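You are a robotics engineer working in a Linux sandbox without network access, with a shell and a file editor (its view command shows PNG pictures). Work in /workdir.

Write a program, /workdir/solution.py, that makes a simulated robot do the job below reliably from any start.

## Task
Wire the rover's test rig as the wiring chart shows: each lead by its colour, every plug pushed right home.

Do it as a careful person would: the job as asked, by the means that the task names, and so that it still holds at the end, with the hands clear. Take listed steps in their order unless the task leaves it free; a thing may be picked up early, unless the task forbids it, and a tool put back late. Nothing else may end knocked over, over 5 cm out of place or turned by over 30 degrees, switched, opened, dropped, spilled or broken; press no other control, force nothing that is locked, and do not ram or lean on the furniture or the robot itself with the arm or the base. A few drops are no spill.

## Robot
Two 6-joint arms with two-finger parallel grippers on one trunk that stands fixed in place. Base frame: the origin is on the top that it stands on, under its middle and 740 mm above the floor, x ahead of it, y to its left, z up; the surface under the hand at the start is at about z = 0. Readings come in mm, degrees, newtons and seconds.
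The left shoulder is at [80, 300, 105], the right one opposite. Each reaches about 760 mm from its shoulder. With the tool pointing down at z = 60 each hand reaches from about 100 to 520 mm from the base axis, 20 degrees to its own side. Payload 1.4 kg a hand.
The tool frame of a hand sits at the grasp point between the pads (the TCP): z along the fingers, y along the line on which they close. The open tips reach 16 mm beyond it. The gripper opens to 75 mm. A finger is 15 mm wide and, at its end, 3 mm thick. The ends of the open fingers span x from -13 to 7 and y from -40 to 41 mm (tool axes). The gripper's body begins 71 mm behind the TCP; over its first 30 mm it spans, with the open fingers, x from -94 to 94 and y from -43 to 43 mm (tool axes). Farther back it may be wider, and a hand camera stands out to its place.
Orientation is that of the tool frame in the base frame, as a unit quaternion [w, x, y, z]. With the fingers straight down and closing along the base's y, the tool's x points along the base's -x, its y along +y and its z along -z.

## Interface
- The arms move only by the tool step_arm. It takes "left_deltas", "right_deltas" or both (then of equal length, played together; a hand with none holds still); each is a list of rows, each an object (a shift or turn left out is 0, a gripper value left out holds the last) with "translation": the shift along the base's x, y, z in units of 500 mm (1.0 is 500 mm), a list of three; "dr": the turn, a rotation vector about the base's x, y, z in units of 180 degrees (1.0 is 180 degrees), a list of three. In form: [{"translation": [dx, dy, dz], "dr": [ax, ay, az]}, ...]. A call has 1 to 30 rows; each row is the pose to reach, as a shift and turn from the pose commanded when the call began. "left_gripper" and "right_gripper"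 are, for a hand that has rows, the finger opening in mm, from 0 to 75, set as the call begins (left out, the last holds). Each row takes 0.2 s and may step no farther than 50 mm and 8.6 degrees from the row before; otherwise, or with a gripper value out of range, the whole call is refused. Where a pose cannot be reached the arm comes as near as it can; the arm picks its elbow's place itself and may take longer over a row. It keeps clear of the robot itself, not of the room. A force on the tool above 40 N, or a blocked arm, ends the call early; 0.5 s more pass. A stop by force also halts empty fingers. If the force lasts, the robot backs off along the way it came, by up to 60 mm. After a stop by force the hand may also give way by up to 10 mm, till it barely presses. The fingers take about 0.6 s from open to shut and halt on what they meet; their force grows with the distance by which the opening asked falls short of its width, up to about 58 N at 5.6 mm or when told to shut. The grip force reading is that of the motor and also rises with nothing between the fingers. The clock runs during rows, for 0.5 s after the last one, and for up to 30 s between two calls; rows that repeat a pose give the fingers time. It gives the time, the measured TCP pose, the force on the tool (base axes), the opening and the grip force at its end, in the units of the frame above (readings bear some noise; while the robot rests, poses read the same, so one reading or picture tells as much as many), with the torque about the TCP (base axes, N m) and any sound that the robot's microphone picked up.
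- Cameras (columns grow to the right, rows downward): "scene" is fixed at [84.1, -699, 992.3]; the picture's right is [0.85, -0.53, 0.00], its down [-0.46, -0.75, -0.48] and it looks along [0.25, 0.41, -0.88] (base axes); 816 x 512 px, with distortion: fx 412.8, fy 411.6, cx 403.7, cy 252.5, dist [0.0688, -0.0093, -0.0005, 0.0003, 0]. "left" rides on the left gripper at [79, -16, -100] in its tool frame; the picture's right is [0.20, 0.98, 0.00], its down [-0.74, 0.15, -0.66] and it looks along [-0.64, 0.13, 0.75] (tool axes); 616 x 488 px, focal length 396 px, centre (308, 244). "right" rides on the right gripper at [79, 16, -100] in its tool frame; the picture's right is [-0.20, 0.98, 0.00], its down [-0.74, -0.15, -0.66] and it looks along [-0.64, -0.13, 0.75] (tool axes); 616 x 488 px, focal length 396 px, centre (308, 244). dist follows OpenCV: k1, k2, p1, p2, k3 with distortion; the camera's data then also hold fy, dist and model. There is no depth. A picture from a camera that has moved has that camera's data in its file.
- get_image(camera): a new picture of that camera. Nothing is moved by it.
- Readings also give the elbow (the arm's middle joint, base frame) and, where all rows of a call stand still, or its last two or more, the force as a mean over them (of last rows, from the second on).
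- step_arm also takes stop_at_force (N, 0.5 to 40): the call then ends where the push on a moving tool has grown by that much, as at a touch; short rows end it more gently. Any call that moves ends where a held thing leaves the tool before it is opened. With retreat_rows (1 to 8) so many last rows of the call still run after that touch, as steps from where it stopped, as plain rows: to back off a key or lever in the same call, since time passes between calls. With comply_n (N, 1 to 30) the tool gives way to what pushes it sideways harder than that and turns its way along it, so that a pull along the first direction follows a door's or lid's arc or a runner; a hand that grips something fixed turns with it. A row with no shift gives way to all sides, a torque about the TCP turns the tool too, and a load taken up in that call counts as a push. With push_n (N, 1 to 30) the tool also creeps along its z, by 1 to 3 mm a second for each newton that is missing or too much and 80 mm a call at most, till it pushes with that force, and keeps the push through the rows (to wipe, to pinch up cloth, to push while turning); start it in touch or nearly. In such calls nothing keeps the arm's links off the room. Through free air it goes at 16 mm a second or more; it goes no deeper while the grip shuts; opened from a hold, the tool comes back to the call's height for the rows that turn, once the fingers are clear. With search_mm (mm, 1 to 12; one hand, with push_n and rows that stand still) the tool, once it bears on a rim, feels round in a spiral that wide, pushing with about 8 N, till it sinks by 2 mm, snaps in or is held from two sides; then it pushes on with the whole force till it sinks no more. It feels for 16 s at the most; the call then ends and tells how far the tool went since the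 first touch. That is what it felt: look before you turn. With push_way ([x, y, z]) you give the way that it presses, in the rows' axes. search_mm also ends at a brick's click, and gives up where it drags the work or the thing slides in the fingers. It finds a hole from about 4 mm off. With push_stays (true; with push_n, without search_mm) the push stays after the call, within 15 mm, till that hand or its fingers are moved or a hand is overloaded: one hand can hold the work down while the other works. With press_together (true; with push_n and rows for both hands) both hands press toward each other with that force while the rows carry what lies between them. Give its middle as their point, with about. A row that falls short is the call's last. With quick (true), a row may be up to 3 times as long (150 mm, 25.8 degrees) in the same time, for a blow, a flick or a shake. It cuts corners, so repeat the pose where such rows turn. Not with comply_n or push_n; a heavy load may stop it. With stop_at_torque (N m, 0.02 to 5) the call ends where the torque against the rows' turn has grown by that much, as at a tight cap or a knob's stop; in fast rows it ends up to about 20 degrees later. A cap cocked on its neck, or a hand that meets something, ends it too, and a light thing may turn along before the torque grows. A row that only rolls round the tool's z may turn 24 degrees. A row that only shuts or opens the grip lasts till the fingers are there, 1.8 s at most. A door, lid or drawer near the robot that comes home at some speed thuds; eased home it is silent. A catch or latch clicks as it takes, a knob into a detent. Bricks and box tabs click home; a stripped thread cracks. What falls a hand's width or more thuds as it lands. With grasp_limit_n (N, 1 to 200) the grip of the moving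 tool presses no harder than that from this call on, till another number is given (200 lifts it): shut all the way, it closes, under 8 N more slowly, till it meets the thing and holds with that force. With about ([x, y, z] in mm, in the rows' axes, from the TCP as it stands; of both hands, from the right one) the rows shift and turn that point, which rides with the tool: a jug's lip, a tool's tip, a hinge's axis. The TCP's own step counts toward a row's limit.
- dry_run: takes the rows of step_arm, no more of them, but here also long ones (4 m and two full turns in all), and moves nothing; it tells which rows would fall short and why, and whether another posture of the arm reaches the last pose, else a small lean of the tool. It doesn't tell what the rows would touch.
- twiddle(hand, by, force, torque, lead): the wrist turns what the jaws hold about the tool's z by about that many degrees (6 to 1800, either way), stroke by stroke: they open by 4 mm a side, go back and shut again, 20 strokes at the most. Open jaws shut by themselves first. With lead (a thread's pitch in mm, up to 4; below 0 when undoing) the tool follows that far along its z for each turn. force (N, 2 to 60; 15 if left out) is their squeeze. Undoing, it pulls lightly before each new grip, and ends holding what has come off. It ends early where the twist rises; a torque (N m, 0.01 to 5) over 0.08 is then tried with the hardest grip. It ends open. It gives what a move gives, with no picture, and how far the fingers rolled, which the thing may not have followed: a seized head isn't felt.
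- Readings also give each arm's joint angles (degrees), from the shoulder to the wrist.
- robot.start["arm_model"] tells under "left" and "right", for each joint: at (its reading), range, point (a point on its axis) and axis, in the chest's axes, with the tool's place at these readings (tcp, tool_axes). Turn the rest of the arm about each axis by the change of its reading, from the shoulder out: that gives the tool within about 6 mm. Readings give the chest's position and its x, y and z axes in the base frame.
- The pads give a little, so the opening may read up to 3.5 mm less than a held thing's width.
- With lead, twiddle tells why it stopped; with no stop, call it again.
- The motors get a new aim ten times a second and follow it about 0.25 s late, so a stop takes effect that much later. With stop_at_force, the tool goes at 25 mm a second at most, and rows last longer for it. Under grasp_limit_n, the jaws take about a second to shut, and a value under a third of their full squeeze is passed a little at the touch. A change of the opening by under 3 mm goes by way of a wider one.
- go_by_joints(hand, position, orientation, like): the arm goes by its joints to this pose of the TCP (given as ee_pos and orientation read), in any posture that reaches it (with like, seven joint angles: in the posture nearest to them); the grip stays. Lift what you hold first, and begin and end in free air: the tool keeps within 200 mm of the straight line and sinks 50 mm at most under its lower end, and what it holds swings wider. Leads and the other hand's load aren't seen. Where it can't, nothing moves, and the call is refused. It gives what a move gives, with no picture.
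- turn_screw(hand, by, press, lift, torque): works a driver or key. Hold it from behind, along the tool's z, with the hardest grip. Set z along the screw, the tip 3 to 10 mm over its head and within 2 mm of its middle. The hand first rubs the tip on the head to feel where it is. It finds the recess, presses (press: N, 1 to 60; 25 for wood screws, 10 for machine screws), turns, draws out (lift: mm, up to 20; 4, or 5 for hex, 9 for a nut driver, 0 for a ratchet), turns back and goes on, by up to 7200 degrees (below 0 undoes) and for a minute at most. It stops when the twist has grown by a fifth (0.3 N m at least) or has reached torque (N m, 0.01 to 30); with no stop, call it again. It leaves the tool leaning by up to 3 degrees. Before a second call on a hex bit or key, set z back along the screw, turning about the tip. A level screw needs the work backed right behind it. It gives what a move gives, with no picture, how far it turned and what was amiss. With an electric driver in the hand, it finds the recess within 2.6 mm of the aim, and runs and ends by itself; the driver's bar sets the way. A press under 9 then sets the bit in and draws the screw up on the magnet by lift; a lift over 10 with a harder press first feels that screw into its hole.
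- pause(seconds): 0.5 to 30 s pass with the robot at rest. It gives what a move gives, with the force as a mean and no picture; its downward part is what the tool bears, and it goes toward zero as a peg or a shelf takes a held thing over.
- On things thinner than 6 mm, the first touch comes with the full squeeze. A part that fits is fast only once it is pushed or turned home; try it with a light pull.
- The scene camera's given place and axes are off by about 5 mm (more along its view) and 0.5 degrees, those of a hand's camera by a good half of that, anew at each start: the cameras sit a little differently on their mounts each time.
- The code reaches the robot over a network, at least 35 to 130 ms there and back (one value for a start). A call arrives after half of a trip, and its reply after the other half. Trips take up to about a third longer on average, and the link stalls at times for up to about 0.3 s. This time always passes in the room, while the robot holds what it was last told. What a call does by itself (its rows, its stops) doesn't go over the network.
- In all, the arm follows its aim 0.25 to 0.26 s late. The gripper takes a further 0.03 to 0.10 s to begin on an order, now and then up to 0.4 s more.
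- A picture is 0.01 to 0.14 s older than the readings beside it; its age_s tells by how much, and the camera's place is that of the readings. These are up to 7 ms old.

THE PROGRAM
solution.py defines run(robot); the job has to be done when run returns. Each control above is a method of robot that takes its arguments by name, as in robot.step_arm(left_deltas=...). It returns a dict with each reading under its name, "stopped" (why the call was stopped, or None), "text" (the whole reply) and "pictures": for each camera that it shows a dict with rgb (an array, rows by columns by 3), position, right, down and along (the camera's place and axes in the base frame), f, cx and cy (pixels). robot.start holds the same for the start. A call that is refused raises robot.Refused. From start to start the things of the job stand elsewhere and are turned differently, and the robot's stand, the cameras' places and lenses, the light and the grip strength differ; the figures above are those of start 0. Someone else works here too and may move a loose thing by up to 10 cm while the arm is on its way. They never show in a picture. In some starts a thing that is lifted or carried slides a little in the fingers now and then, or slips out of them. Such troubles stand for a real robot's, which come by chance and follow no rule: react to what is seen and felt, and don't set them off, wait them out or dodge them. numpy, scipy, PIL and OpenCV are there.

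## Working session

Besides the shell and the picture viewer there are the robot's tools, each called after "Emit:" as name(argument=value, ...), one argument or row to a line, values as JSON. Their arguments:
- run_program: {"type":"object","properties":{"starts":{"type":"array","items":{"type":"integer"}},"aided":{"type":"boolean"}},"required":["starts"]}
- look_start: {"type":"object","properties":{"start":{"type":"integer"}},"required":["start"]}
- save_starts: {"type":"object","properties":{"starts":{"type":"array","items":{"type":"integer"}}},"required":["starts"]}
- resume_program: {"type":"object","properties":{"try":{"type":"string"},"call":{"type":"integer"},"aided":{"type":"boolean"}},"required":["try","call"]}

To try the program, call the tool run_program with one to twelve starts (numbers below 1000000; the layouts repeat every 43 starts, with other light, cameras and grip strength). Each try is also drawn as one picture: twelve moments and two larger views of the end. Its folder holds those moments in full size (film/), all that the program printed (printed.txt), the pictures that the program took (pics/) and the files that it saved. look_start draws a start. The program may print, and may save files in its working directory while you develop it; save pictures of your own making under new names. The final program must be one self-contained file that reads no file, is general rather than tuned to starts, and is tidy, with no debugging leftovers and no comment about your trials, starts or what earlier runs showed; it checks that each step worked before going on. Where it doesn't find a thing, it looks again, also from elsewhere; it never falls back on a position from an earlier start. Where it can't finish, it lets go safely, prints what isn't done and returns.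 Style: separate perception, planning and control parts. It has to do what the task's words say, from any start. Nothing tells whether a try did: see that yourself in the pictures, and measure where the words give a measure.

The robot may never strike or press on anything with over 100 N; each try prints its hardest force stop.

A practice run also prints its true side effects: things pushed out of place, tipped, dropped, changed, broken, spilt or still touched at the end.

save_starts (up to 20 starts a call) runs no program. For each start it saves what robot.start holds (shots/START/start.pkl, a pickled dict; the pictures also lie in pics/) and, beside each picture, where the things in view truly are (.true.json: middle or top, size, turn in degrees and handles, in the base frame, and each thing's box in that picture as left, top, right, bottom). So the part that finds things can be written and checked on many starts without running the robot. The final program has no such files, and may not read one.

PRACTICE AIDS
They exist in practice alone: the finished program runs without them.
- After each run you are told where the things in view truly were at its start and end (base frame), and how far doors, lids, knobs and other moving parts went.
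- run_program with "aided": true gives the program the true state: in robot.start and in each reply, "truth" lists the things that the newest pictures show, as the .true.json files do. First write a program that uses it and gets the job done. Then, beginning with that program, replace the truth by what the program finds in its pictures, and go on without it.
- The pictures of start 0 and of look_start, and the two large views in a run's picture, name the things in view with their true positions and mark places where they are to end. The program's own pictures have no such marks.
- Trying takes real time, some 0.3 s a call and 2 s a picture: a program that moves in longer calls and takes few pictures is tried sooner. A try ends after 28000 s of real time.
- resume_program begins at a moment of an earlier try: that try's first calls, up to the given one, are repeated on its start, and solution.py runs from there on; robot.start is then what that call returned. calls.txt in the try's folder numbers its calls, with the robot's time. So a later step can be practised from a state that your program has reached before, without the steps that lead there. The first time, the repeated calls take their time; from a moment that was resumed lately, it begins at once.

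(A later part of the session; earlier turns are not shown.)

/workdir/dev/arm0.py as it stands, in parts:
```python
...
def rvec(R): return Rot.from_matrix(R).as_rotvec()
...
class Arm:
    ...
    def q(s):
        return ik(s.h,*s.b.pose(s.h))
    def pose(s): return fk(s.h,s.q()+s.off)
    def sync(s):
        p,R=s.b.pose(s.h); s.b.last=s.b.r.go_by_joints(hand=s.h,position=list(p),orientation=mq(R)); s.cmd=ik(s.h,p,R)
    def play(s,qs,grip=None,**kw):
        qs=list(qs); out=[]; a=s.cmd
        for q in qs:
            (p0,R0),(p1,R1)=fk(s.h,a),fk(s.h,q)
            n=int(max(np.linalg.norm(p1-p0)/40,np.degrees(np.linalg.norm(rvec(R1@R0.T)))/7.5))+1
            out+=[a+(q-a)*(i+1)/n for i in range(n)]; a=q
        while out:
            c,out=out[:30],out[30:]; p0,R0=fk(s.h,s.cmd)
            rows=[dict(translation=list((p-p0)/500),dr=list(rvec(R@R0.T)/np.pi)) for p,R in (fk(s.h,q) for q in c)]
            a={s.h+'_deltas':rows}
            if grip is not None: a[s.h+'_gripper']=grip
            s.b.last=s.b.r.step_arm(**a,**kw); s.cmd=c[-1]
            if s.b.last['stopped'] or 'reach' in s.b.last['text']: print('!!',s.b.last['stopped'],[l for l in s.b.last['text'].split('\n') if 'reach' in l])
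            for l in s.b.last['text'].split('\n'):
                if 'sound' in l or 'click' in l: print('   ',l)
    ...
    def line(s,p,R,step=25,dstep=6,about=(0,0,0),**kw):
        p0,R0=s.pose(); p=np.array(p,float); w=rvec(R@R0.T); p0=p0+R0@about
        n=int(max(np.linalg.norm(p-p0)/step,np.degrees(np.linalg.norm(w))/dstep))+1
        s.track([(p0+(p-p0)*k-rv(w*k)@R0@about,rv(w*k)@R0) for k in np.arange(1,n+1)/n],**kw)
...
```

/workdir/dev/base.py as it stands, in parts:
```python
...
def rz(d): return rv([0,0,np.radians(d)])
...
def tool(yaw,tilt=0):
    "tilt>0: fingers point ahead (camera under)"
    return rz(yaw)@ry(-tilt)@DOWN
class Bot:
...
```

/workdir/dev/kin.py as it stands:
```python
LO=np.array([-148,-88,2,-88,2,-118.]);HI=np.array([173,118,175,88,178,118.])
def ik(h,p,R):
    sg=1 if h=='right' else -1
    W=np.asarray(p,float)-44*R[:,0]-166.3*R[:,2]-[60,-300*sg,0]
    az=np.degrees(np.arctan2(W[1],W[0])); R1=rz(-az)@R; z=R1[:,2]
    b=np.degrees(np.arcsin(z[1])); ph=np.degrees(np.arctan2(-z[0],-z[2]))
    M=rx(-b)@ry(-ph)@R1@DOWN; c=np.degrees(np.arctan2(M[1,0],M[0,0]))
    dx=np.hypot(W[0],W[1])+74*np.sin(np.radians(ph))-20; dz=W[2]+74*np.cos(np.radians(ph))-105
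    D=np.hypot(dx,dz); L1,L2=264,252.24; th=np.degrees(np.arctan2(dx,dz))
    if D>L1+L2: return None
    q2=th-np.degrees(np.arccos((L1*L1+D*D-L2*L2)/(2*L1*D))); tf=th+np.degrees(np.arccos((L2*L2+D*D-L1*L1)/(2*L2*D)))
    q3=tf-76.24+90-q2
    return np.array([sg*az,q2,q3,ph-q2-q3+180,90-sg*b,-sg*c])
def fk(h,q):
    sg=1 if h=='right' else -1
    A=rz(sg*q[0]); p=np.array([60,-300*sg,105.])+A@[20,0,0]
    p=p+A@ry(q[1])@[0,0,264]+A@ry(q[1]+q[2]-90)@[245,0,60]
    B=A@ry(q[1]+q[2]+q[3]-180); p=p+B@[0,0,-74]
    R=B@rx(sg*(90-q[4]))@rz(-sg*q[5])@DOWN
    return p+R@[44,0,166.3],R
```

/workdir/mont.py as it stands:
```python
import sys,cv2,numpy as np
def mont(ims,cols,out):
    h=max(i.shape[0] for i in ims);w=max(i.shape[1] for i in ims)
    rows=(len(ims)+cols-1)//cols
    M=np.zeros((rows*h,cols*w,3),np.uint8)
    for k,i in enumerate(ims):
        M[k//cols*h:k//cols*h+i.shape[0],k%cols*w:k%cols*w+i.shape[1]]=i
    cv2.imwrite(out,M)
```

View /workdir/v/m.png

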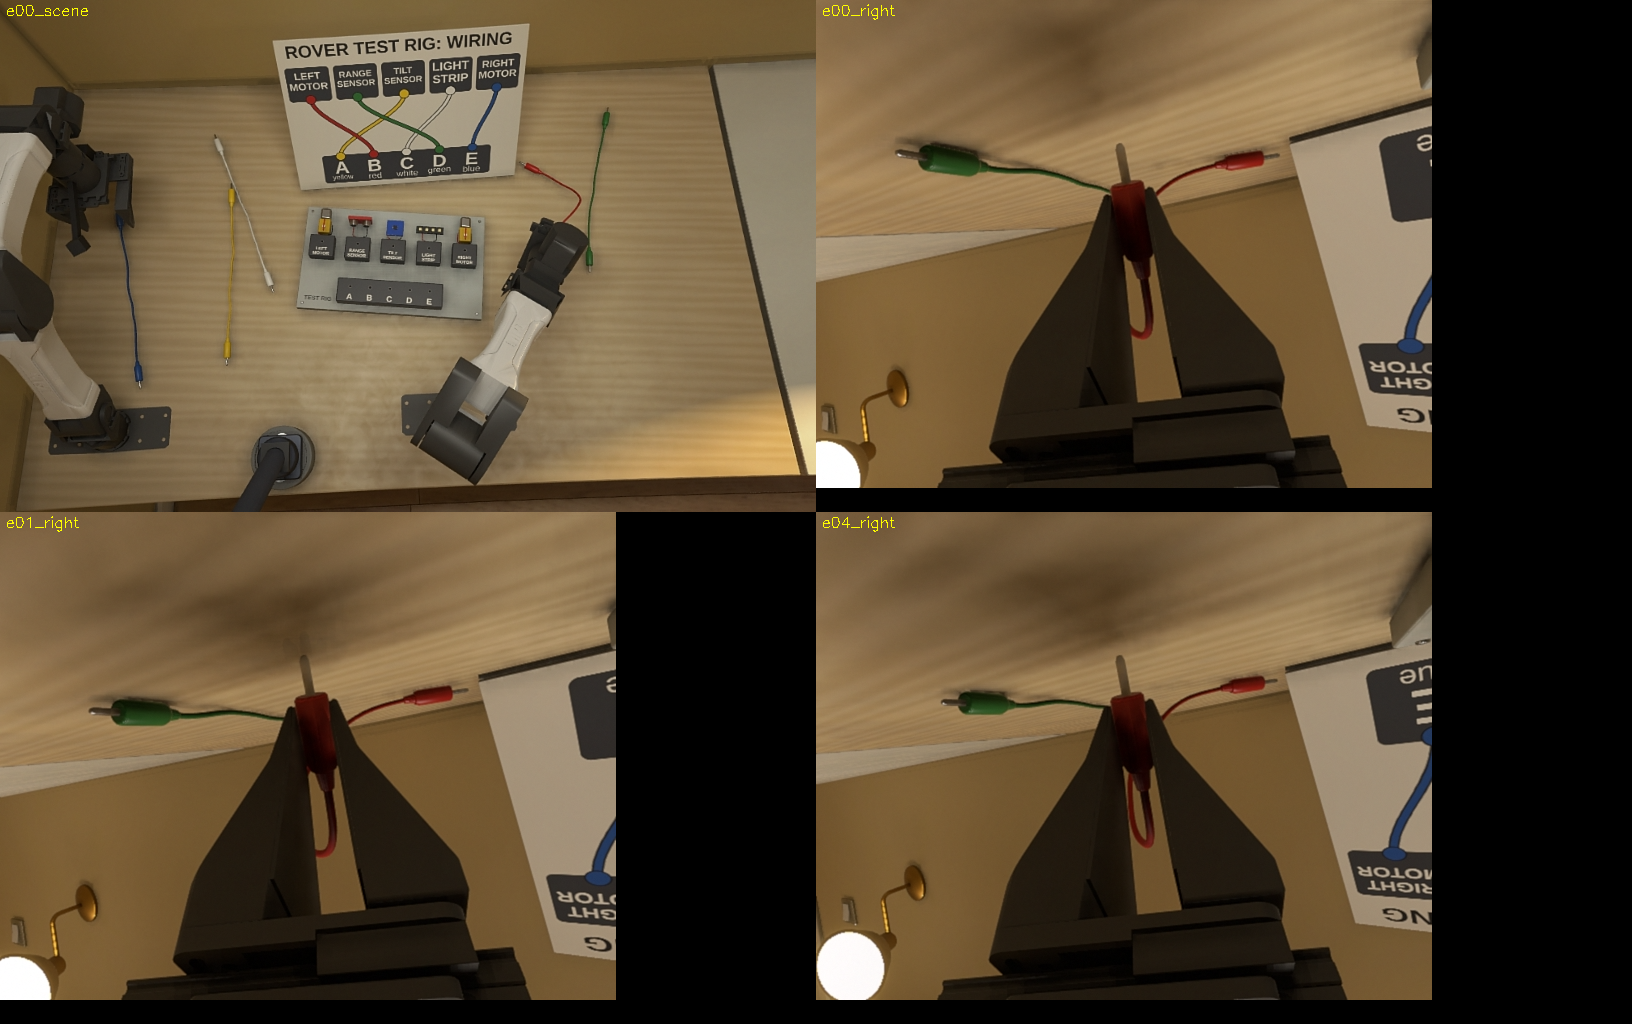

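View /workdir/runs/014_start12/film.png

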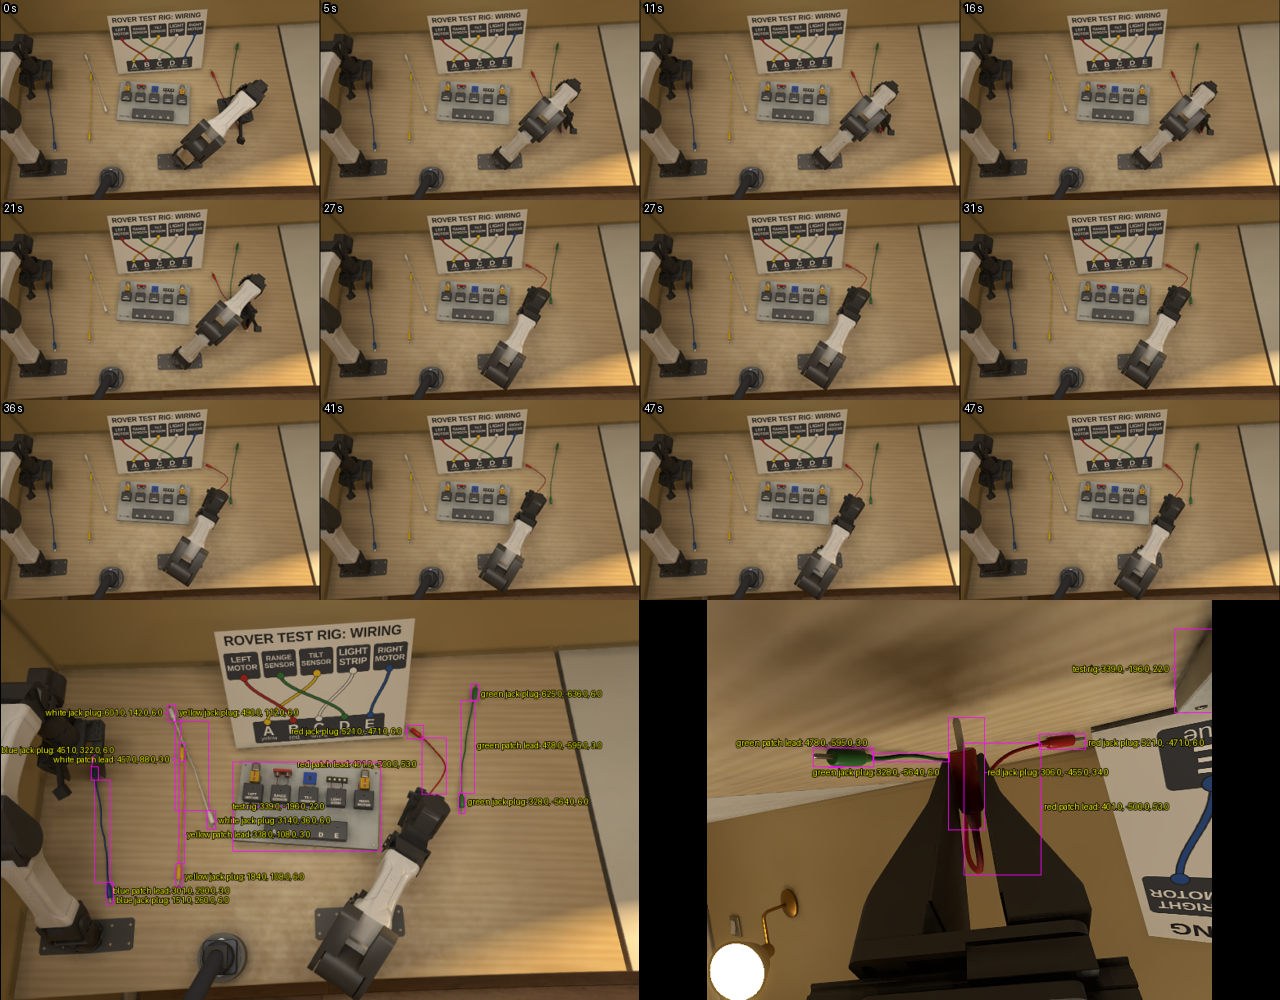

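```bash
cd /workdir && cat > dev/e11.py <<'E'
def run(robot):
    rng=np.random.default_rng(0); log=[]; b=Bot(robot)
    A={h:Arm(b,h) for h in ('left','right')}
    for a in A.values(): a.sync()
    for h,a in A.items():
        sg=1 if h=='right' else -1
        base=np.array([60,-300*sg,0.])
        p,R=a.pose(); a.line(p+[0,0,25],R)
        n=0
        while n<22:
            az=rng.uniform(-25,25); r=rng.uniform(170,360); yaw=az+rng.uniform(-90,90); t=rng.uniform(-25,50)
            p=base+rz(az)@[r,0,rng.uniform(130,170)]; R=tool(yaw,t); q=ik(h,p,R)
            if q is None or (q<LO+6).any() or (q>HI-6).any(): continue
            mid=[fk(h,a.cmd+(q-a.cmd)*k)[0][2] for k in np.linspace(0,1,9)]
            if min(mid)<105: continue
            n+=1; s=rng.choice([-1,1],6)
            a.play([q+s*3.5]); 
            for d in (-1,1,-1):
                q0=a.q(); a.play([q+s*d*2.5*(1 if d==1 else .9)]*2)
                log.append(np.r_[sg,a.cmd,a.q(),q0,b.last[h+'_contact_force'],b.last[h+'_ft_torque']])
        a.line(base+rz(-sg*40)@[200,0,150],tool(-sg*40,10))
    np.save('log.npy',log)
E
cat dev/base.py dev/kin.py dev/arm0.py dev/e11.py > solution.py
```

```text
(no output)
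```

Emit:
run_program(
  starts=[12,20,31],
  aided=true,
)

```text
start 12: the program crashed; ended at 138 s after 94 calls; force stops 0; side effects: none; picture: runs/015_start12/film.png
truly, at the start (base frame, mm): yellow patch lead middle [338.0, 108.0, 3.0]; yellow jack plug middle [184.0, 108.0, 6.0], turned -90.0 degrees; yellow jack plug middle [490.0, 112.0, 6.0], turned -88.0 degrees; red patch lead middle [331.0, -541.0, 3.0]; red jack plug middle [186.0, -589.0, 6.0], turned -72.0 degrees; red jack plug middle [477.0, -494.0, 6.0], turned -72.0 degrees; white patch lead middle [457.0, 88.0, 3.0]; white jack plug middle [314.0, 36.0, 6.0], turned -70.0 degrees; white jack plug middle [601.0, 142.0, 6.0], turned -70.0 degrees; green patch lead middle [478.0, -595.0, 3.0]; green jack plug middle [328.0, -564.0, 6.0], turned -96.0 degrees; green jack plug middle [625.0, -636.0, 6.0], turned -106.0 degrees; blue patch lead middle [301.0, 290.0, 3.0]; blue jack plug middle [151.0, 260.0, 6.0], turned -78.0 degrees; blue jack plug middle [451.0, 322.0, 6.0], turned -78.0 degrees; test rig middle [339.0, -196.0, 22.0], turned -96.0 degrees
truly, at the end (base frame, mm): yellow patch lead middle [337.0, 108.0, 3.0]; yellow jack plug middle [184.0, 106.0, 6.0], turned -89.0 degrees; yellow jack plug middle [490.0, 111.0, 6.0], turned -88.0 degrees; red patch lead middle [331.0, -541.0, 3.0]; red jack plug middle [186.0, -589.0, 6.0], turned -72.0 degrees; red jack plug middle [477.0, -494.0, 6.0], turned -72.0 degrees; white patch lead middle [457.0, 88.0, 3.0]; white jack plug middle [314.0, 36.0, 6.0], turned -70.0 degrees; white jack plug middle [601.0, 142.0, 6.0], turned -70.0 degrees; green patch lead middle [478.0, -595.0, 3.0]; green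 jack plug middle [328.0, -564.0, 6.0], turned -96.0 degrees; green jack plug middle [625.0, -636.0, 6.0], turned -106.0 degrees; blue patch lead middle [301.0, 290.0, 3.0]; blue jack plug middle [151.0, 260.0, 6.0], turned -78.0 degrees; blue jack plug middle [451.0, 322.0, 6.0], turned -78.0 degrees; test rig middle [339.0, -196.0, 22.0], turned -96.0 degrees
']
!! None ['left hand out of reach, approached as far as the arm can: row 1 (row 1: joint 4 at its end (1 is at the shoulder); short by 25.0 mm and 6.0 degrees)']
!! None ['left hand out of reach, approached as far as the arm can: row 8 (row 8: joint 6 at its end (1 is at the shoulder); short by 13.0 mm and 8.0 degrees)']
!! None ['left hand out of reach, approached as far as the arm can: row 1 (row 1: joint 6 at its end (1 is at the shoulder); short by 18.0 mm and 4.0 degrees)']
!! None ["left hand out of reach, approached as far as the arm can: row 2 (row 2: the arm would meet the robot's body; short by 28.0 mm and 6.0 degrees)"]
!! stopped in row 3 (left hand): the arm was blocked (forearm on something outside); the commanded pose is now the measured one ["left hand out of reach, approached as far as the arm can: row 3 (row 3: the arm would meet the robot's body; short by 17.0 mm and 1.0 degrees)"]
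!! stopped in row 3 (left hand): the arm was blocked; the commanded pose is now the measured one []
!! None ['left hand out of reach, approached as far as the arm can: row 4 (row 4: joint 4 at its end (1 is at the shoulder); short by 12.0 mm and 2.0 degrees)']
!! None ['left hand out of reach, approached as far as the arm can: row 3 (row 3: joint 4 at its end (1 is at the shoulder); short by 8.0 mm and 5.0 degrees)']
!! None ['left hand out of reach, approached as far as the arm can: row 1 (row 1: joint 4 at its end (1 is at the shoulder); short by 19.0 mm and 3.0 degrees)']
!! stopped in row 7 (left hand): the arm was blocked (forearm on something outside); the commanded pose is now the measured one ["left hand out of reach, approached as far as the arm can: row 6 (row 6: the arm can't take that pose from this posture; short by 7.0 mm and 2.0 degrees)"]
Traceback (most recent call last):
  File "solution.py", line 141, in run
    a.play([q+s*3.5]);
    ~~~~~~^^^^^^^^^^^
  File "solution.py", line 90, in play
    s.b.last=s.b.r.step_arm(**a,**kw); s.cmd=c[-1]
             ~~~~~~~~~~~~~~^^^^^^^^^^
Refused: row 11 steps farther than a row can; nothing moved

start 20: the program crashed; ended at 156 s after 103 calls; force stops 0; side effects: none; picture: runs/015_start20/film.png
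truly, at the start (base frame, mm): yellow patch lead middle [285.0, 229.0, 3.0]; yellow jack plug middle [133.0, 215.0, 6.0], turned -85.0 degrees; yellow jack plug middle [437.0, 244.0, 6.0], turned -85.0 degrees; red patch lead middle [437.0, -561.0, 3.0]; red jack plug middle [286.0, -585.0, 6.0], turned -81.0 degrees; red jack plug middle [588.0, -538.0, 6.0], turned -81.0 degrees; white patch lead middle [346.0, 150.0, 3.0]; white jack plug middle [196.0, 177.0, 6.0], turned -100.0 degrees; white jack plug middle [497.0, 124.0, 6.0], turned -100.0 degrees; green patch lead middle [288.0, -696.0, 3.0]; green jack plug middle [143.0, -646.0, 6.0], turned -109.0 degrees; green jack plug middle [433.0, -745.0, 6.0], turned -109.0 degrees; blue patch lead middle [464.0, 275.0, 3.0]; blue jack plug middle [311.0, 289.0, 6.0], turned -95.0 degrees; blue jack plug middle [616.0, 262.0, 6.0], turned -95.0 degrees; test rig middle [372.0, -185.0, 22.0], turned -88.0 degrees
truly, at the end (base frame, mm): yellow patch lead middle [285.0, 229.0, 3.0]; yellow jack plug middle [133.0, 215.0, 6.0], turned -85.0 degrees; yellow jack plug middle [437.0, 244.0, 6.0], turned -85.0 degrees; red patch lead middle [437.0, -561.0, 3.0]; red jack plug middle [286.0, -585.0, 6.0], turned -81.0 degrees; red jack plug middle [588.0, -538.0, 6.0], turned -81.0 degrees; white patch lead middle [346.0, 150.0, 3.0]; white jack plug middle [196.0, 177.0, 6.0], turned -100.0 degrees; white jack plug middle [497.0, 124.0, 6.0], turned -100.0 degrees; green patch lead middle [288.0, -696.0, 3.0]; green jack plug middle [143.0, -646.0, 6.0], turned -109.0 degrees; green jack plug middle [433.0, -745.0, 6.0], turned -109.0 degrees; blue patch lead middle [464.0, 275.0, 3.0]; blue jack plug middle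 [311.0, 289.0, 6.0], turned -95.0 degrees; blue jack plug middle [616.0, 262.0, 6.0], turned -95.0 degrees; test rig middle [372.0, -185.0, 22.0], turned -88.0 degrees
!! stopped in row 2 (left hand): the arm was blocked (forearm on something outside); the commanded pose is now the measured one []
!! stopped in row 12 (left hand): the arm was blocked (forearm on something outside); the commanded pose is now the measured one []
!! None ['left hand out of reach, approached as far as the arm can: row 6 (row 6: joint 4 at its end (1 is at the shoulder); short by 7.0 mm and 6.0 degrees)']
!! None ['left hand out of reach, approached as far as the arm can: row 1 (row 1: joint 4 at its end (1 is at the shoulder); short by 34.0 mm and 6.0 degrees)']
!! None ['left hand out of reach, approached as far as the arm can: row 1 (row 1: joint 6 at its end (1 is at the shoulder); short by 11.0 mm and 2.0 degrees)']
!! None ['left hand out of reach, approached as far as the arm can: row 11 (row 11: joint 6 at its end (1 is at the shoulder); short by 4.0 mm and 6.0 degrees)']
!! None ['left hand out of reach, approached as far as the arm can: row 2 (row 2: joint 4 at its end (1 is at the shoulder); short by 5.0 mm and 4.0 degrees)']
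!! None ['left hand out of reach, approached as far as the arm can: row 8 (row 8: joint 6 at its end (1 is at the shoulder); short by 3.0 mm and 2.0 degrees)']
!! None ['left hand out of reach, approached as far as the arm can: row 1 (row 1: joint 6 at its end (1 is at the shoulder); short by 19.0 mm and 3.0 degrees)']
!! None ['left hand out of reach, approached as far as the arm can: row 3 (row 3: joint 6 at its end (1 is at the shoulder); short by 14.0 mm and 7.0 degrees)']
Traceback (most recent call last):
  File "solution.py", line 141, in run
    a.play([q+s*3.5]);
    ~~~~~~^^^^^^^^^^^
  File "solution.py", line 90, in play
    s.b.last=s.b.r.step_arm(**a,**kw); s.cmd=c[-1]
             ~~~~~~~~~~~~~~^^^^^^^^^^
Refused: row 1 steps farther than a row can; nothing moved

start 31: the program crashed; ended at 139 s after 103 calls; force stops 1, the hardest at 40 N; side effects: none; picture: runs/015_start31/film.png
truly, at the start (base frame, mm): yellow patch lead middle [508.0, 115.0, 3.0]; yellow jack plug middle [362.0, 158.0, 6.0], turned -106.0 degrees; yellow jack plug middle [655.0, 72.0, 6.0], turned -106.0 degrees; red patch lead middle [355.0, -656.0, 3.0]; red jack plug middle [215.0, -594.0, 6.0], turned -114.0 degrees; red jack plug middle [495.0, -719.0, 6.0], turned -114.0 degrees; white patch lead middle [397.0, 108.0, 3.0]; white jack plug middle [246.0, 133.0, 6.0], turned -99.0 degrees; white jack plug middle [548.0, 84.0, 6.0], turned -99.0 degrees; green patch lead middle [444.0, -526.0, 3.0]; green jack plug middle [291.0, -536.0, 6.0], turned -86.0 degrees; green jack plug middle [597.0, -514.0, 6.0], turned -86.0 degrees; blue patch lead middle [388.0, 283.0, 3.0]; blue jack plug middle [235.0, 282.0, 6.0], turned -89.0 degrees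; blue jack plug middle [541.0, 285.0, 6.0], turned -89.0 degrees; test rig middle [325.0, -179.0, 22.0], turned -92.0 degrees
truly, at the end (base frame, mm): yellow patch lead middle [508.0, 115.0, 3.0]; yellow jack plug middle [362.0, 158.0, 6.0], turned -106.0 degrees; yellow jack plug middle [655.0, 72.0, 6.0], turned -106.0 degrees; red patch lead middle [355.0, -656.0, 3.0]; red jack plug middle [215.0, -594.0, 6.0], turned -114.0 degrees; red jack plug middle [495.0, -719.0, 6.0], turned -114.0 degrees; white patch lead middle [397.0, 108.0, 3.0]; white jack plug middle [246.0, 133.0, 6.0], turned -99.0 degrees; white jack plug middle [548.0, 84.0, 6.0], turned -99.0 degrees; green patch lead middle [444.0, -526.0, 3.0]; green jack plug middle [291.0, -536.0, 6.0], turned -86.0 degrees; green jack plug middle [597.0, -514.0, 6.0], turned -86.0 degrees; blue patch lead middle [388.0, 283.0, 3.0]; blue jack plug middle [235.0, 282.0, 6.0], turned -89.0 degrees; blue jack plug middle [541.0, 285.0, 6.0], turned -89.0 degrees; test rig middle [325.0, -179.0, 22.0], turned -92.0 degrees
grees)"]
!! None ['left hand out of reach, approached as far as the arm can: row 4 (row 4: joint 4 at its end (1 is at the shoulder); short by 8.0 mm and 7.0 degrees)']
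!! None ['left hand out of reach, approached as far as the arm can: row 1 (row 1: joint 4 at its end (1 is at the shoulder); short by 12.0 mm and 5.0 degrees)']
!! None ['left hand out of reach, approached as far as the arm can: row 1 (row 1: joint 4 at its end (1 is at the shoulder); short by 19.0 mm and 5.0 degrees)']
!! None ['left hand out of reach, approached as far as the arm can: row 5 (row 5: joint 6 at its end (1 is at the shoulder); short by 12.0 mm and 7.0 degrees)']
!! None ['left hand out of reach, approached as far as the arm can: row 1 (row 1: joint 6 at its end (1 is at the shoulder); short by 10.0 mm and 2.0 degrees)']
!! None ['left hand out of reach, approached as far as the arm can: row 4 (row 4: joint 4 at its end (1 is at the shoulder); short by 15.0 mm and 4.0 degrees)']
!! None ['left hand out of reach, approached as far as the arm can: row 2 (row 2: joint 4 at its end (1 is at the shoulder); short by 30.0 mm and 2.0 degrees)']
!! None ['left hand out of reach, approached as far as the arm can: row 3 (row 3: joint 4 at its end (1 is at the shoulder); short by 25.0 mm and 4.0 degrees)']
!! None ['left hand out of reach, approached as far as the arm can: row 2 (row 2: joint 4 at its end (1 is at the shoulder); short by 12.0 mm and 7.0 degrees)']
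!! None ['left hand out of reach, approached as far as the arm can: row 1 (row 1: joint 4 at its end (1 is at the shoulder); short by 10.0 mm and 1.0 degrees)']
!! stopped in row 5 (left hand): the force on the tool passed its limit at 40 N (the readings are from after the stop); the commanded pose is now the measured one []
Traceback (most recent call last):
  File "solution.py", line 141, in run
    a.play([q+s*3.5]);
    ~~~~~~^^^^^^^^^^^
  File "solution.py", line 90, in play
    s.b.last=s.b.r.step_arm(**a,**kw); s.cmd=c[-1]
             ~~~~~~~~~~~~~~^^^^^^^^^^
Refused: row 1 steps farther than a row can; nothing moved
```

View /workdir/runs/015_start20/film.png

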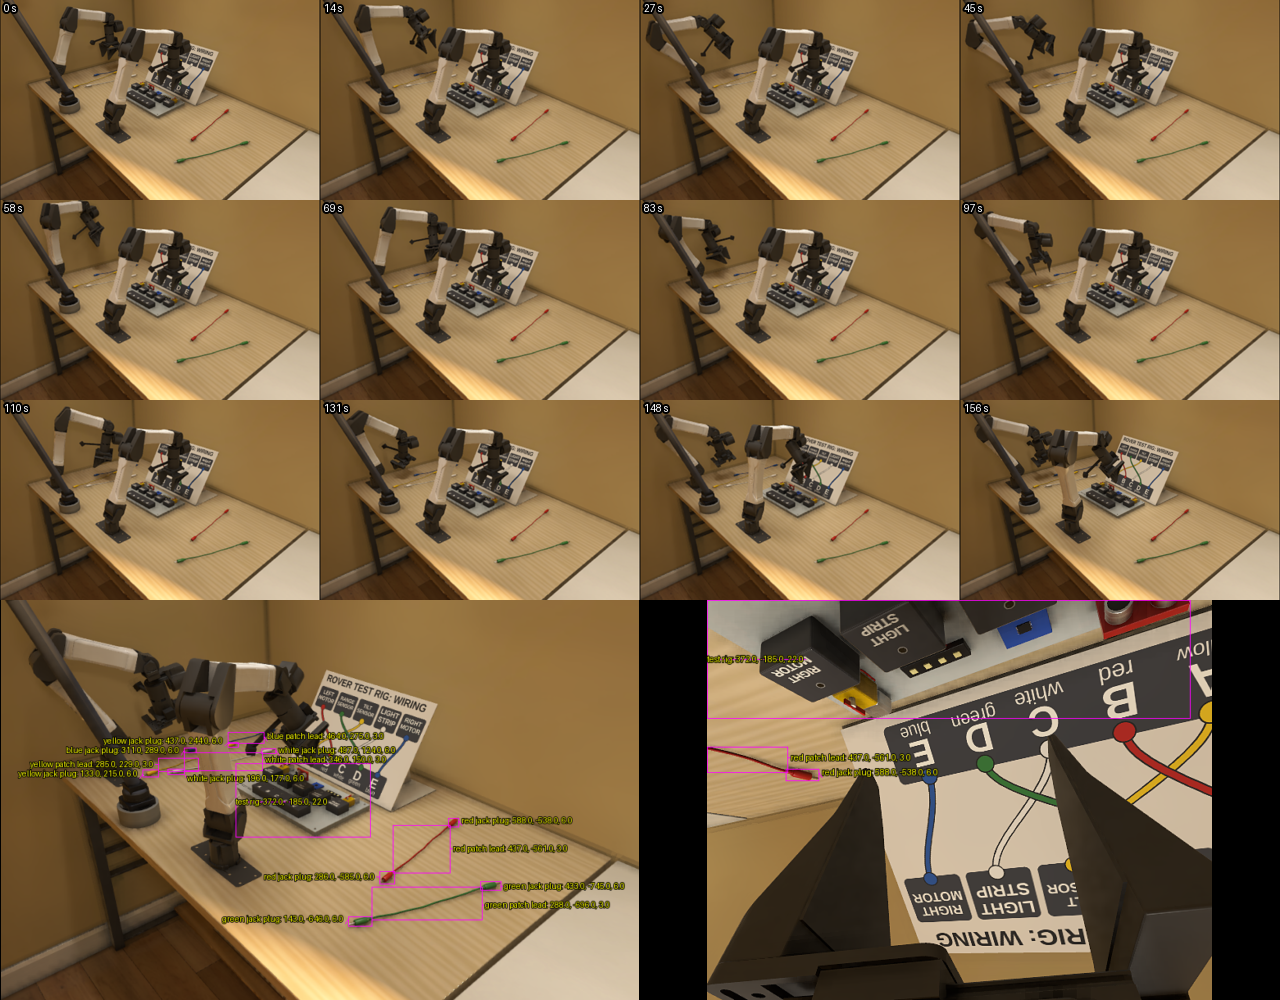

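```bash
cd /workdir && head -5 runs/015_start12/printed.txt; head -3 runs/015_start31/printed.txt; cat runs/015_start20/calls.txt | awk '{d=$2-p; p=$2; printf "%s:%.1f ", $1, d}'; ls runs/015_start20/film; cat shots/20/pics/000_scene.true.json | head -30
```

```text
!! stopped in row 11 (left hand): the arm was blocked (forearm on something outside); the commanded pose is now the measured one []
!! None ['left hand out of reach, approached as far as the arm can: row 1 (row 1: joint 4 at its end (1 is at the shoulder); short by 40.0 mm and 7.0 degrees)']
!! stopped in row 17 (left hand): the arm was blocked; the commanded pose is now the measured one []
!! None ['left hand out of reach, approached as far as the arm can: row 13 (row 13: joint 4 at its end (1 is at the shoulder); short by 8.0 mm and 7.0 degrees)']
!! None ["left hand out of reach, approached as far as the arm can: row 8 (row 8: the arm would meet the robot's body; short by 3.0 mm and 4.0 degrees)"]
!! stopped in row 8 (left hand): the arm was blocked (forearm on something outside); the commanded pose is now the measured one []
!! None ['left hand out of reach, approached as far as the arm can: row 4 (row 4: joint 4 at its end (1 is at the shoulder); short by 3.0 mm and 4.0 degrees)']
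!! None ['left hand out of reach, approached as far as the arm can: row 1 (row 1: joint 4 at its end (1 is at the shoulder); short by 28.0 mm and 5.0 degrees)']
1:0.9 2:0.8 3:1.1 4:2.6 5:1.3 6:1.2 7:1.2 8:4.7 9:1.4 10:1.5 11:1.4 12:3.3 13:1.4 14:1.5 15:1.4 16:1.5 17:1.2 18:1.3 19:1.2 20:1.5 21:1.2 22:1.3 23:1.2 24:2.3 25:1.2 26:1.3 27:1.2 28:2.5 29:1.2 30:1.2 31:1.2 32:2.3 33:1.4 34:1.5 35:1.4 36:2.9 37:1.2 38:1.3 39:1.2 40:1.9 41:0.8 42:1.3 43:1.2 44:2.2 45:1.2 46:1.3 47:1.2 48:1.9 49:1.2 50:1.3 51:1.3 52:5.0 53:0.8 54:1.0 55:1.1 56:4.5 57:1.2 58:1.2 59:1.3 60:2.8 61:1.3 62:1.2 63:1.3 64:3.7 65:1.1 66:1.2 67:1.1 68:1.0 69:1.3 70:1.2 71:1.3 72:1.0 73:1.3 74:1.2 75:1.3 76:1.5 77:1.4 78:1.5 79:1.4 80:1.3 81:1.2 82:1.1 83:1.0 84:1.7 85:1.4 86:1.2 87:1.3 88:2.2 89:0.9 90:1.2 91:1.3 92:1.3 93:1.8 94:1.1 95:3.0 96:1.3 97:1.2 98:1.3 99:2.0 100:1.3 101:1.2 102:1.3 00_0s.png
01_14s.png
02_27s.png
03_45s.png
04_58s.png
05_69s.png
06_83s.png
07_97s.png
08_110s.png
09_131s.png
10_148s.png
11_156s.png
{"time_s": 0.0, "things": [{"name": "yellow patch lead", "centre": [285.0, 229.0, 3.0], "corners": [[156.0, 218.0, 6.0], [156.0, 218.0, 6.0], [414.0, 242.0, 6.0], [414.0, 242.0, 6.0]], "top_z": 6.0, "box": [201, 186, 289, 219]}, {"name": "yellow jack plug", "centre": [133.0, 215.0, 6.0], "size": [12.0, 12.0, 50.0], "yaw": -85.0, "tilt": 90, "foot_top_z": [-1.0, 13.0], "box": [181, 217, 201, 226]}, {"name": "yellow jack plug", "centre": [437.0, 244.0, 6.0], "size": [12.0, 12.0, 50.0], "yaw": -85.0, "tilt": 90, "foot_top_z": [-1.0, 13.0], "box": [288, 182, 298, 188]}, {"name": "red patch lead", "centre": [437.0, -561.0, 3.0], "corners": [[308.0, -582.0, 6.0], [308.0, -582.0, 6.0], [565.0, -542.0, 6.0], [565.0, -542.0, 6.0]], "top_z": 6.0, "box": [501, 288, 574, 349]}, {"name": "red jack plug",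 "centre": [286.0, -585.0, 6.0], "size": [12.0, 12.0, 50.0], "yaw": -81.0, "tilt": 90, "foot_top_z": [-1.0, 13.0], "box": [484, 347, 503, 363]}, {"name": "red jack plug", "centre": [588.0, -538.0, 6.0], "size": [12.0, 12.0, 50.0], "yaw": -81.0, "tilt": 90, "foot_top_z": [-1.0, 13.0], "box": [572, 279, 585, 290]}, {"name": "white patch lead", "centre": [346.0, 150.0, 3.0], "corners": [[219.0, 173.0, 6.0], [475.0, 128.0, 6.0], [475.0, 128.0, 6.0], [219.0, 173.0, 6.0]], "top_z": 6.0, "box": [234, 205, 292, 218]}, {"name": "white jack plug", "centre": [196.0, 177.0, 6.0], "size": [12.0, 12.0, 50.0], "yaw": -100.0, "tilt": 90, "foot_top_z": [-1.0, 13.0], "box": [213, 216, 234, 223]}, {"name": "white jack plug", "centre": [497.0, 124.0, 6.0], "size": [12.0, 12.0, 50.0], "yaw": -100.0, "tilt": 90, "foot_top_z": [-1.0, 13.0], "box": [334, 190, 351, 196]}, {"name": "green patch lead", "centre": [288.0, -696.0, 3.0], "corners": [[165.0, -653.0, 6.0], [411.0, -738.0, 6.0], [411.0, -738.0, 6.0], [165.0, -653.0, 6.0]], "top_z": 6.0, "box": [474, 367, 615, 409]}, {"name": "green jack plug", "centre": [143.0, -646.0, 6.0], "size": [12.0, 12.0, 50.0], "yaw": -109.0, "tilt": 90, "foot_top_z": [-1.0, 13.0], "box": [444, 405, 474, 417]}, {"name": "green jack plug", "centre": [433.0, -745.0, 6.0], "size": [12.0, 12.0, 50.0], "yaw": -109.0, "tilt": 90, "foot_top_z": [-1.0, 13.0], "box": [613, 360, 639, 371]}, {"name": "blue patch lead", "centre": [464.0, 275.0, 3.0], "corners": [[334.0, 287.0, 6.0], [593.0, 264.0, 6.0], [593.0, 264.0, 6.0], [334.0, 287.0, 6.0]], "top_z": 6.0, "box": [253, 179, 298, 190]}, {"name": "blue jack plug", "centre": [311.0, 289.0, 6.0], "size": [12.0, 12.0, 50.0], "yaw": -95.0, "tilt": 90, "foot_top_z": [-1.0, 13.0], "box": [234, 188, 253, 195]}, {"name": "blue jack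 plug", "centre": [616.0, 262.0, 6.0], "size": [12.0, 12.0, 50.0], "yaw": -95.0, "tilt": 90, "foot_top_z": [-1.0, 13.0], "box": [346, 164, 354, 169]}, {"name": "test rig", "centre": [372.0, -185.0, 22.0], "size": [340.0, 200.0, 43.0], "yaw": -88.0, "tilt": 0, "foot_top_z": [0.0, 43.0], "box": [321, 209, 472, 303]}]}
```

```bash
cd /workdir && python3 - <<'E'
import pickle,numpy as np,cv2,json
from mont import mont
d=pickle.load(open('shots/0/start.pkl','rb')); p=d['pictures']['scene']; print({k:v for k,v in p.items() if k!='rgb'}); print([k for k in d])
def proj(p,P):
    R=np.array([p['right'],p['down'],p['along']]); q=(P-p['position'])@R.T
    x,y=q[...,0]/q[...,2],q[...,1]/q[...,2]; r2=x*x+y*y; k=p.get('dist',[0]*5)
    f=1+k[0]*r2+k[1]*r2*r2+k[4]*r2**3
    xd=x*f+2*k[2]*x*y+k[3]*(r2+2*x*x); yd=y*f+k[2]*(r2+2*y*y)+2*k[3]*x*y
    bad=(q[...,2]<50)|(r2>2.5)
    return np.where(bad,-9,xd*p['f']+p['cx']-.5),yd*p.get('fy',p['f'])+p['cy']-.5
ims=[]
for s in (0,1,3,8,9,12,13,20,21,28,31,38):
    p=pickle.load(open(f'shots/{s}/start.pkl','rb'))['pictures']['scene']
    X,Y=np.meshgrid(np.arange(900,-150,-3.2),np.arange(1000,-950,-3.2),indexing='ij')
    u,v=proj(p,np.stack([X,Y,X*0],-1)); im=cv2.remap(p['rgb'][:,:,::-1],u.astype('f4'),v.astype('f4'),cv2.INTER_LINEAR)
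    for x in range(-100,900,100):
        for y in range(-900,1000,100): cv2.circle(im,(int((1000-y)/3.2),int((900-x)/3.2)),1 if (x%500 or y%500) else 3,(0,255,0),-1)
    cv2.putText(im,str(s),(5,15),0,.5,(0,255,255)); ims.append(im)
mont(ims,3,'v/m.png')
E
```

```text
{'position': array([  84.1, -699. ,  992.3]), 'right': array([ 0.8499, -0.5269,  0.    ]), 'down': array([-0.4621, -0.7454, -0.4806]), 'along': array([ 0.2532,  0.4085, -0.877 ]), 'f': 412.8, 'cx': 403.7, 'cy': 252.5, 'fy': 411.6, 'dist': array([ 0.0688, -0.0093, -0.0005,  0.0003,  0.    ]), 'model': 'radial', 'age_s': 0.087}
['stopped', 'text', 'time', 'left_ee_pos', 'left_orientation', 'left_contact_force', 'left_ft_torque', 'left_gripper_width', 'left_finger_force', 'left_joint angles', 'left_elbow', 'right_ee_pos', 'right_orientation', 'right_contact_force', 'right_ft_torque', 'right_gripper_width', 'right_finger_force', 'right_joint angles', 'right_elbow', 'chest position', 'chest axes', 'pictures', 'arm_model']
```

View /workdir/v/m.png

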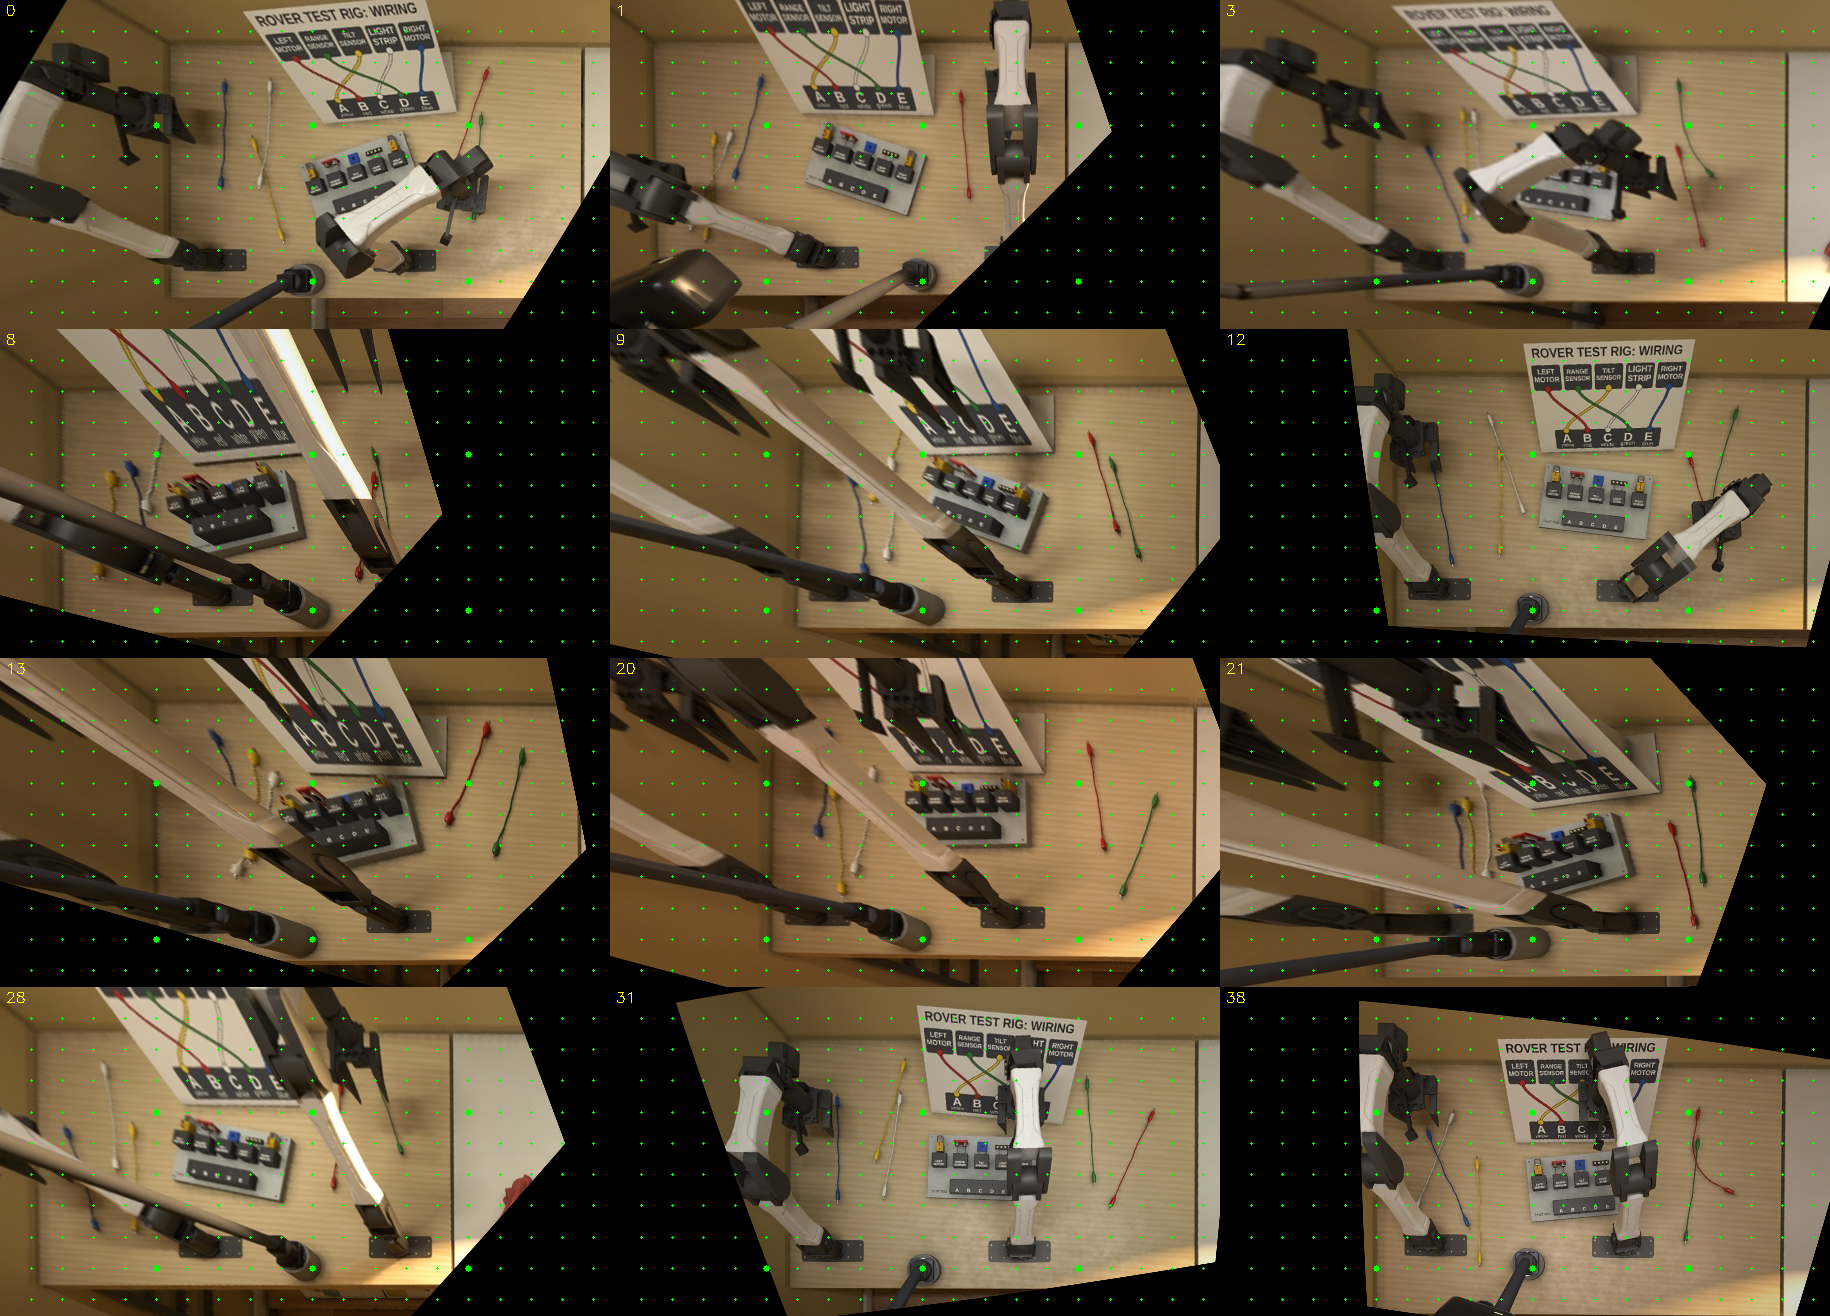

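Emit:
run_program(
  starts=[28,8],
  aided=true,
)

```text
start 28: the program crashed; ended at 179 s after 110 calls; force stops 0; side effects: none; picture: runs/016_start28/film.png
truly, at the start (base frame, mm): yellow patch lead middle [271.0, 530.0, 3.0]; yellow jack plug middle [118.0, 529.0, 6.0], turned -89.0 degrees; yellow jack plug middle [424.0, 533.0, 6.0], turned -89.0 degrees; red patch lead middle [406.0, -106.0, 3.0]; red jack plug middle [254.0, -94.0, 6.0], turned -95.0 degrees; red jack plug middle [559.0, -119.0, 6.0], turned -95.0 degrees; white patch lead middle [464.0, 601.0, 3.0]; white jack plug middle [311.0, 585.0, 6.0], turned -84.0 degrees; white jack plug middle [616.0, 618.0, 6.0], turned -84.0 degrees; green patch lead middle [508.0, -257.0, 3.0]; green jack plug middle [363.0, -306.0, 6.0], turned -71.0 degrees; green jack plug middle [653.0, -206.0, 6.0], turned -71.0 degrees; blue patch lead middle [269.0, 694.0, 3.0]; blue jack plug middle [122.0, 652.0, 6.0], turned -74.0 degrees; blue jack plug middle [416.0, 738.0, 6.0], turned -74.0 degrees; test rig middle [327.0, 216.0, 22.0], turned -101.0 degrees
truly, at the end (base frame, mm): yellow patch lead middle [271.0, 530.0, 3.0]; yellow jack plug middle [118.0, 529.0, 6.0], turned -89.0 degrees; yellow jack plug middle [424.0, 533.0, 6.0], turned -89.0 degrees; red patch lead middle [406.0, -106.0, 3.0]; red jack plug middle [254.0, -94.0, 6.0], turned -95.0 degrees; white patch lead middle [464.0, 601.0, 3.0]; white jack plug middle [311.0, 585.0, 6.0], turned -84.0 degrees; white jack plug middle [616.0, 618.0, 6.0], turned -84.0 degrees; green patch lead middle [508.0, -257.0, 3.0]; green jack plug middle [363.0, -306.0, 6.0], turned -71.0 degrees; green jack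 plug middle [653.0, -206.0, 6.0], turned -71.0 degrees; blue patch lead middle [269.0, 694.0, 3.0]; blue jack plug middle [122.0, 652.0, 6.0], turned -74.0 degrees; blue jack plug middle [416.0, 738.0, 6.0], turned -74.0 degrees; test rig middle [327.0, 216.0, 22.0], turned -101.0 degrees; wiring chart middle [599.0, 168.0, 133.0], turned -90.0 degrees
Traceback (most recent call last):
  File "solution.py", line 143, in run
    a.play([q+s*3.5]);
    ~~~~~~^^^^^^^^^^^
  File "solution.py", line 90, in play
    s.b.last=s.b.r.step_arm(**a,**kw); s.cmd=c[-1]
             ~~~~~~~~~~~~~~^^^^^^^^^^
Refused: row 1 steps farther than a row can; nothing moved

start 8: the program crashed; ended at 173 s after 110 calls; force stops 0; side effects: none; picture: runs/016_start8/film.png
truly, at the start (base frame, mm): yellow patch lead middle [285.0, 669.0, 3.0]; yellow jack plug middle [134.0, 692.0, 6.0], turned -98.0 degrees; yellow jack plug middle [437.0, 648.0, 6.0], turned -98.0 degrees; red patch lead middle [266.0, -181.0, 3.0]; red jack plug middle [116.0, -153.0, 6.0], turned -101.0 degrees; red jack plug middle [417.0, -205.0, 6.0], turned -98.0 degrees; white patch lead middle [488.0, 515.0, 3.0]; white jack plug middle [336.0, 531.0, 6.0], turned -90.0 degrees; white jack plug middle [636.0, 479.0, 6.0], turned -105.0 degrees; green patch lead middle [348.0, -234.0, 3.0]; green jack plug middle [498.0, -205.0, 6.0], turned -76.0 degrees; blue patch lead middle [317.0, 562.0, 3.0]; blue jack plug middle [166.0, 541.0, 6.0], turned -82.0 degrees; blue jack plug middle [469.0, 584.0, 6.0], turned -82.0 degrees; test rig middle [301.0, 211.0, 22.0], turned -78.0 degrees
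truly, at the end (base frame, mm): yellow patch lead middle [285.0, 669.0, 3.0]; yellow jack plug middle [134.0, 692.0, 6.0], turned -98.0 degrees; yellow jack plug middle [437.0, 648.0, 6.0], turned -98.0 degrees; red patch lead middle [266.0, -181.0, 3.0]; red jack plug middle [116.0, -153.0, 6.0], turned -101.0 degrees; red jack plug middle [417.0, -205.0, 6.0], turned -98.0 degrees; white patch lead middle [488.0, 515.0, 3.0]; white jack plug middle [336.0, 531.0, 6.0], turned -90.0 degrees; white jack plug middle [636.0, 479.0, 6.0], turned -105.0 degrees; green patch lead middle [348.0, -234.0, 3.0]; green jack plug middle [498.0, -205.0, 6.0], turned -76.0 degrees; blue patch lead middle [317.0, 562.0, 3.0]; blue jack plug middle [166.0, 541.0, 6.0], turned -82.0 degrees; blue jack plug middle [469.0, 584.0, 6.0], turned -82.0 degrees; test rig middle [301.0, 211.0, 22.0], turned -78.0 degrees; wiring chart middle [591.0, 189.0, 133.0], turned -86.0 degrees
Traceback (most recent call last):
  File "solution.py", line 143, in run
    a.play([q+s*3.5]);
    ~~~~~~^^^^^^^^^^^
  File "solution.py", line 90, in play
    s.b.last=s.b.r.step_arm(**a,**kw); s.cmd=c[-1]
             ~~~~~~~~~~~~~~^^^^^^^^^^
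Refused: row 1 steps farther than a row can; nothing moved
```

```bash
cd /workdir && python3 - <<'E'
s=open('dev/arm0.py').read()
a=s.index("            (p0,R0),(p1,R1)=fk(s.h,a)"); b=s.index("        while out:")
s=s[:a]+"""            n=1
            while True:
                F=[fk(s.h,a+(q-a)*i/n) for i in range(n+1)]
                if all(np.linalg.norm(f[0]-g[0])<42 and np.linalg.norm(rvec(f[1]@g[1].T))<.135 for f,g in zip(F,F[1:])): break
                n+=1
            out+=[a+(q-a)*(i+1)/n for i in range(n)]; a=q
"""+s[b:]
open('dev/arm0.py','w').write(s)
E
cat dev/base.py dev/kin.py dev/arm0.py dev/e11.py > solution.py
```

```text
(no output)
```

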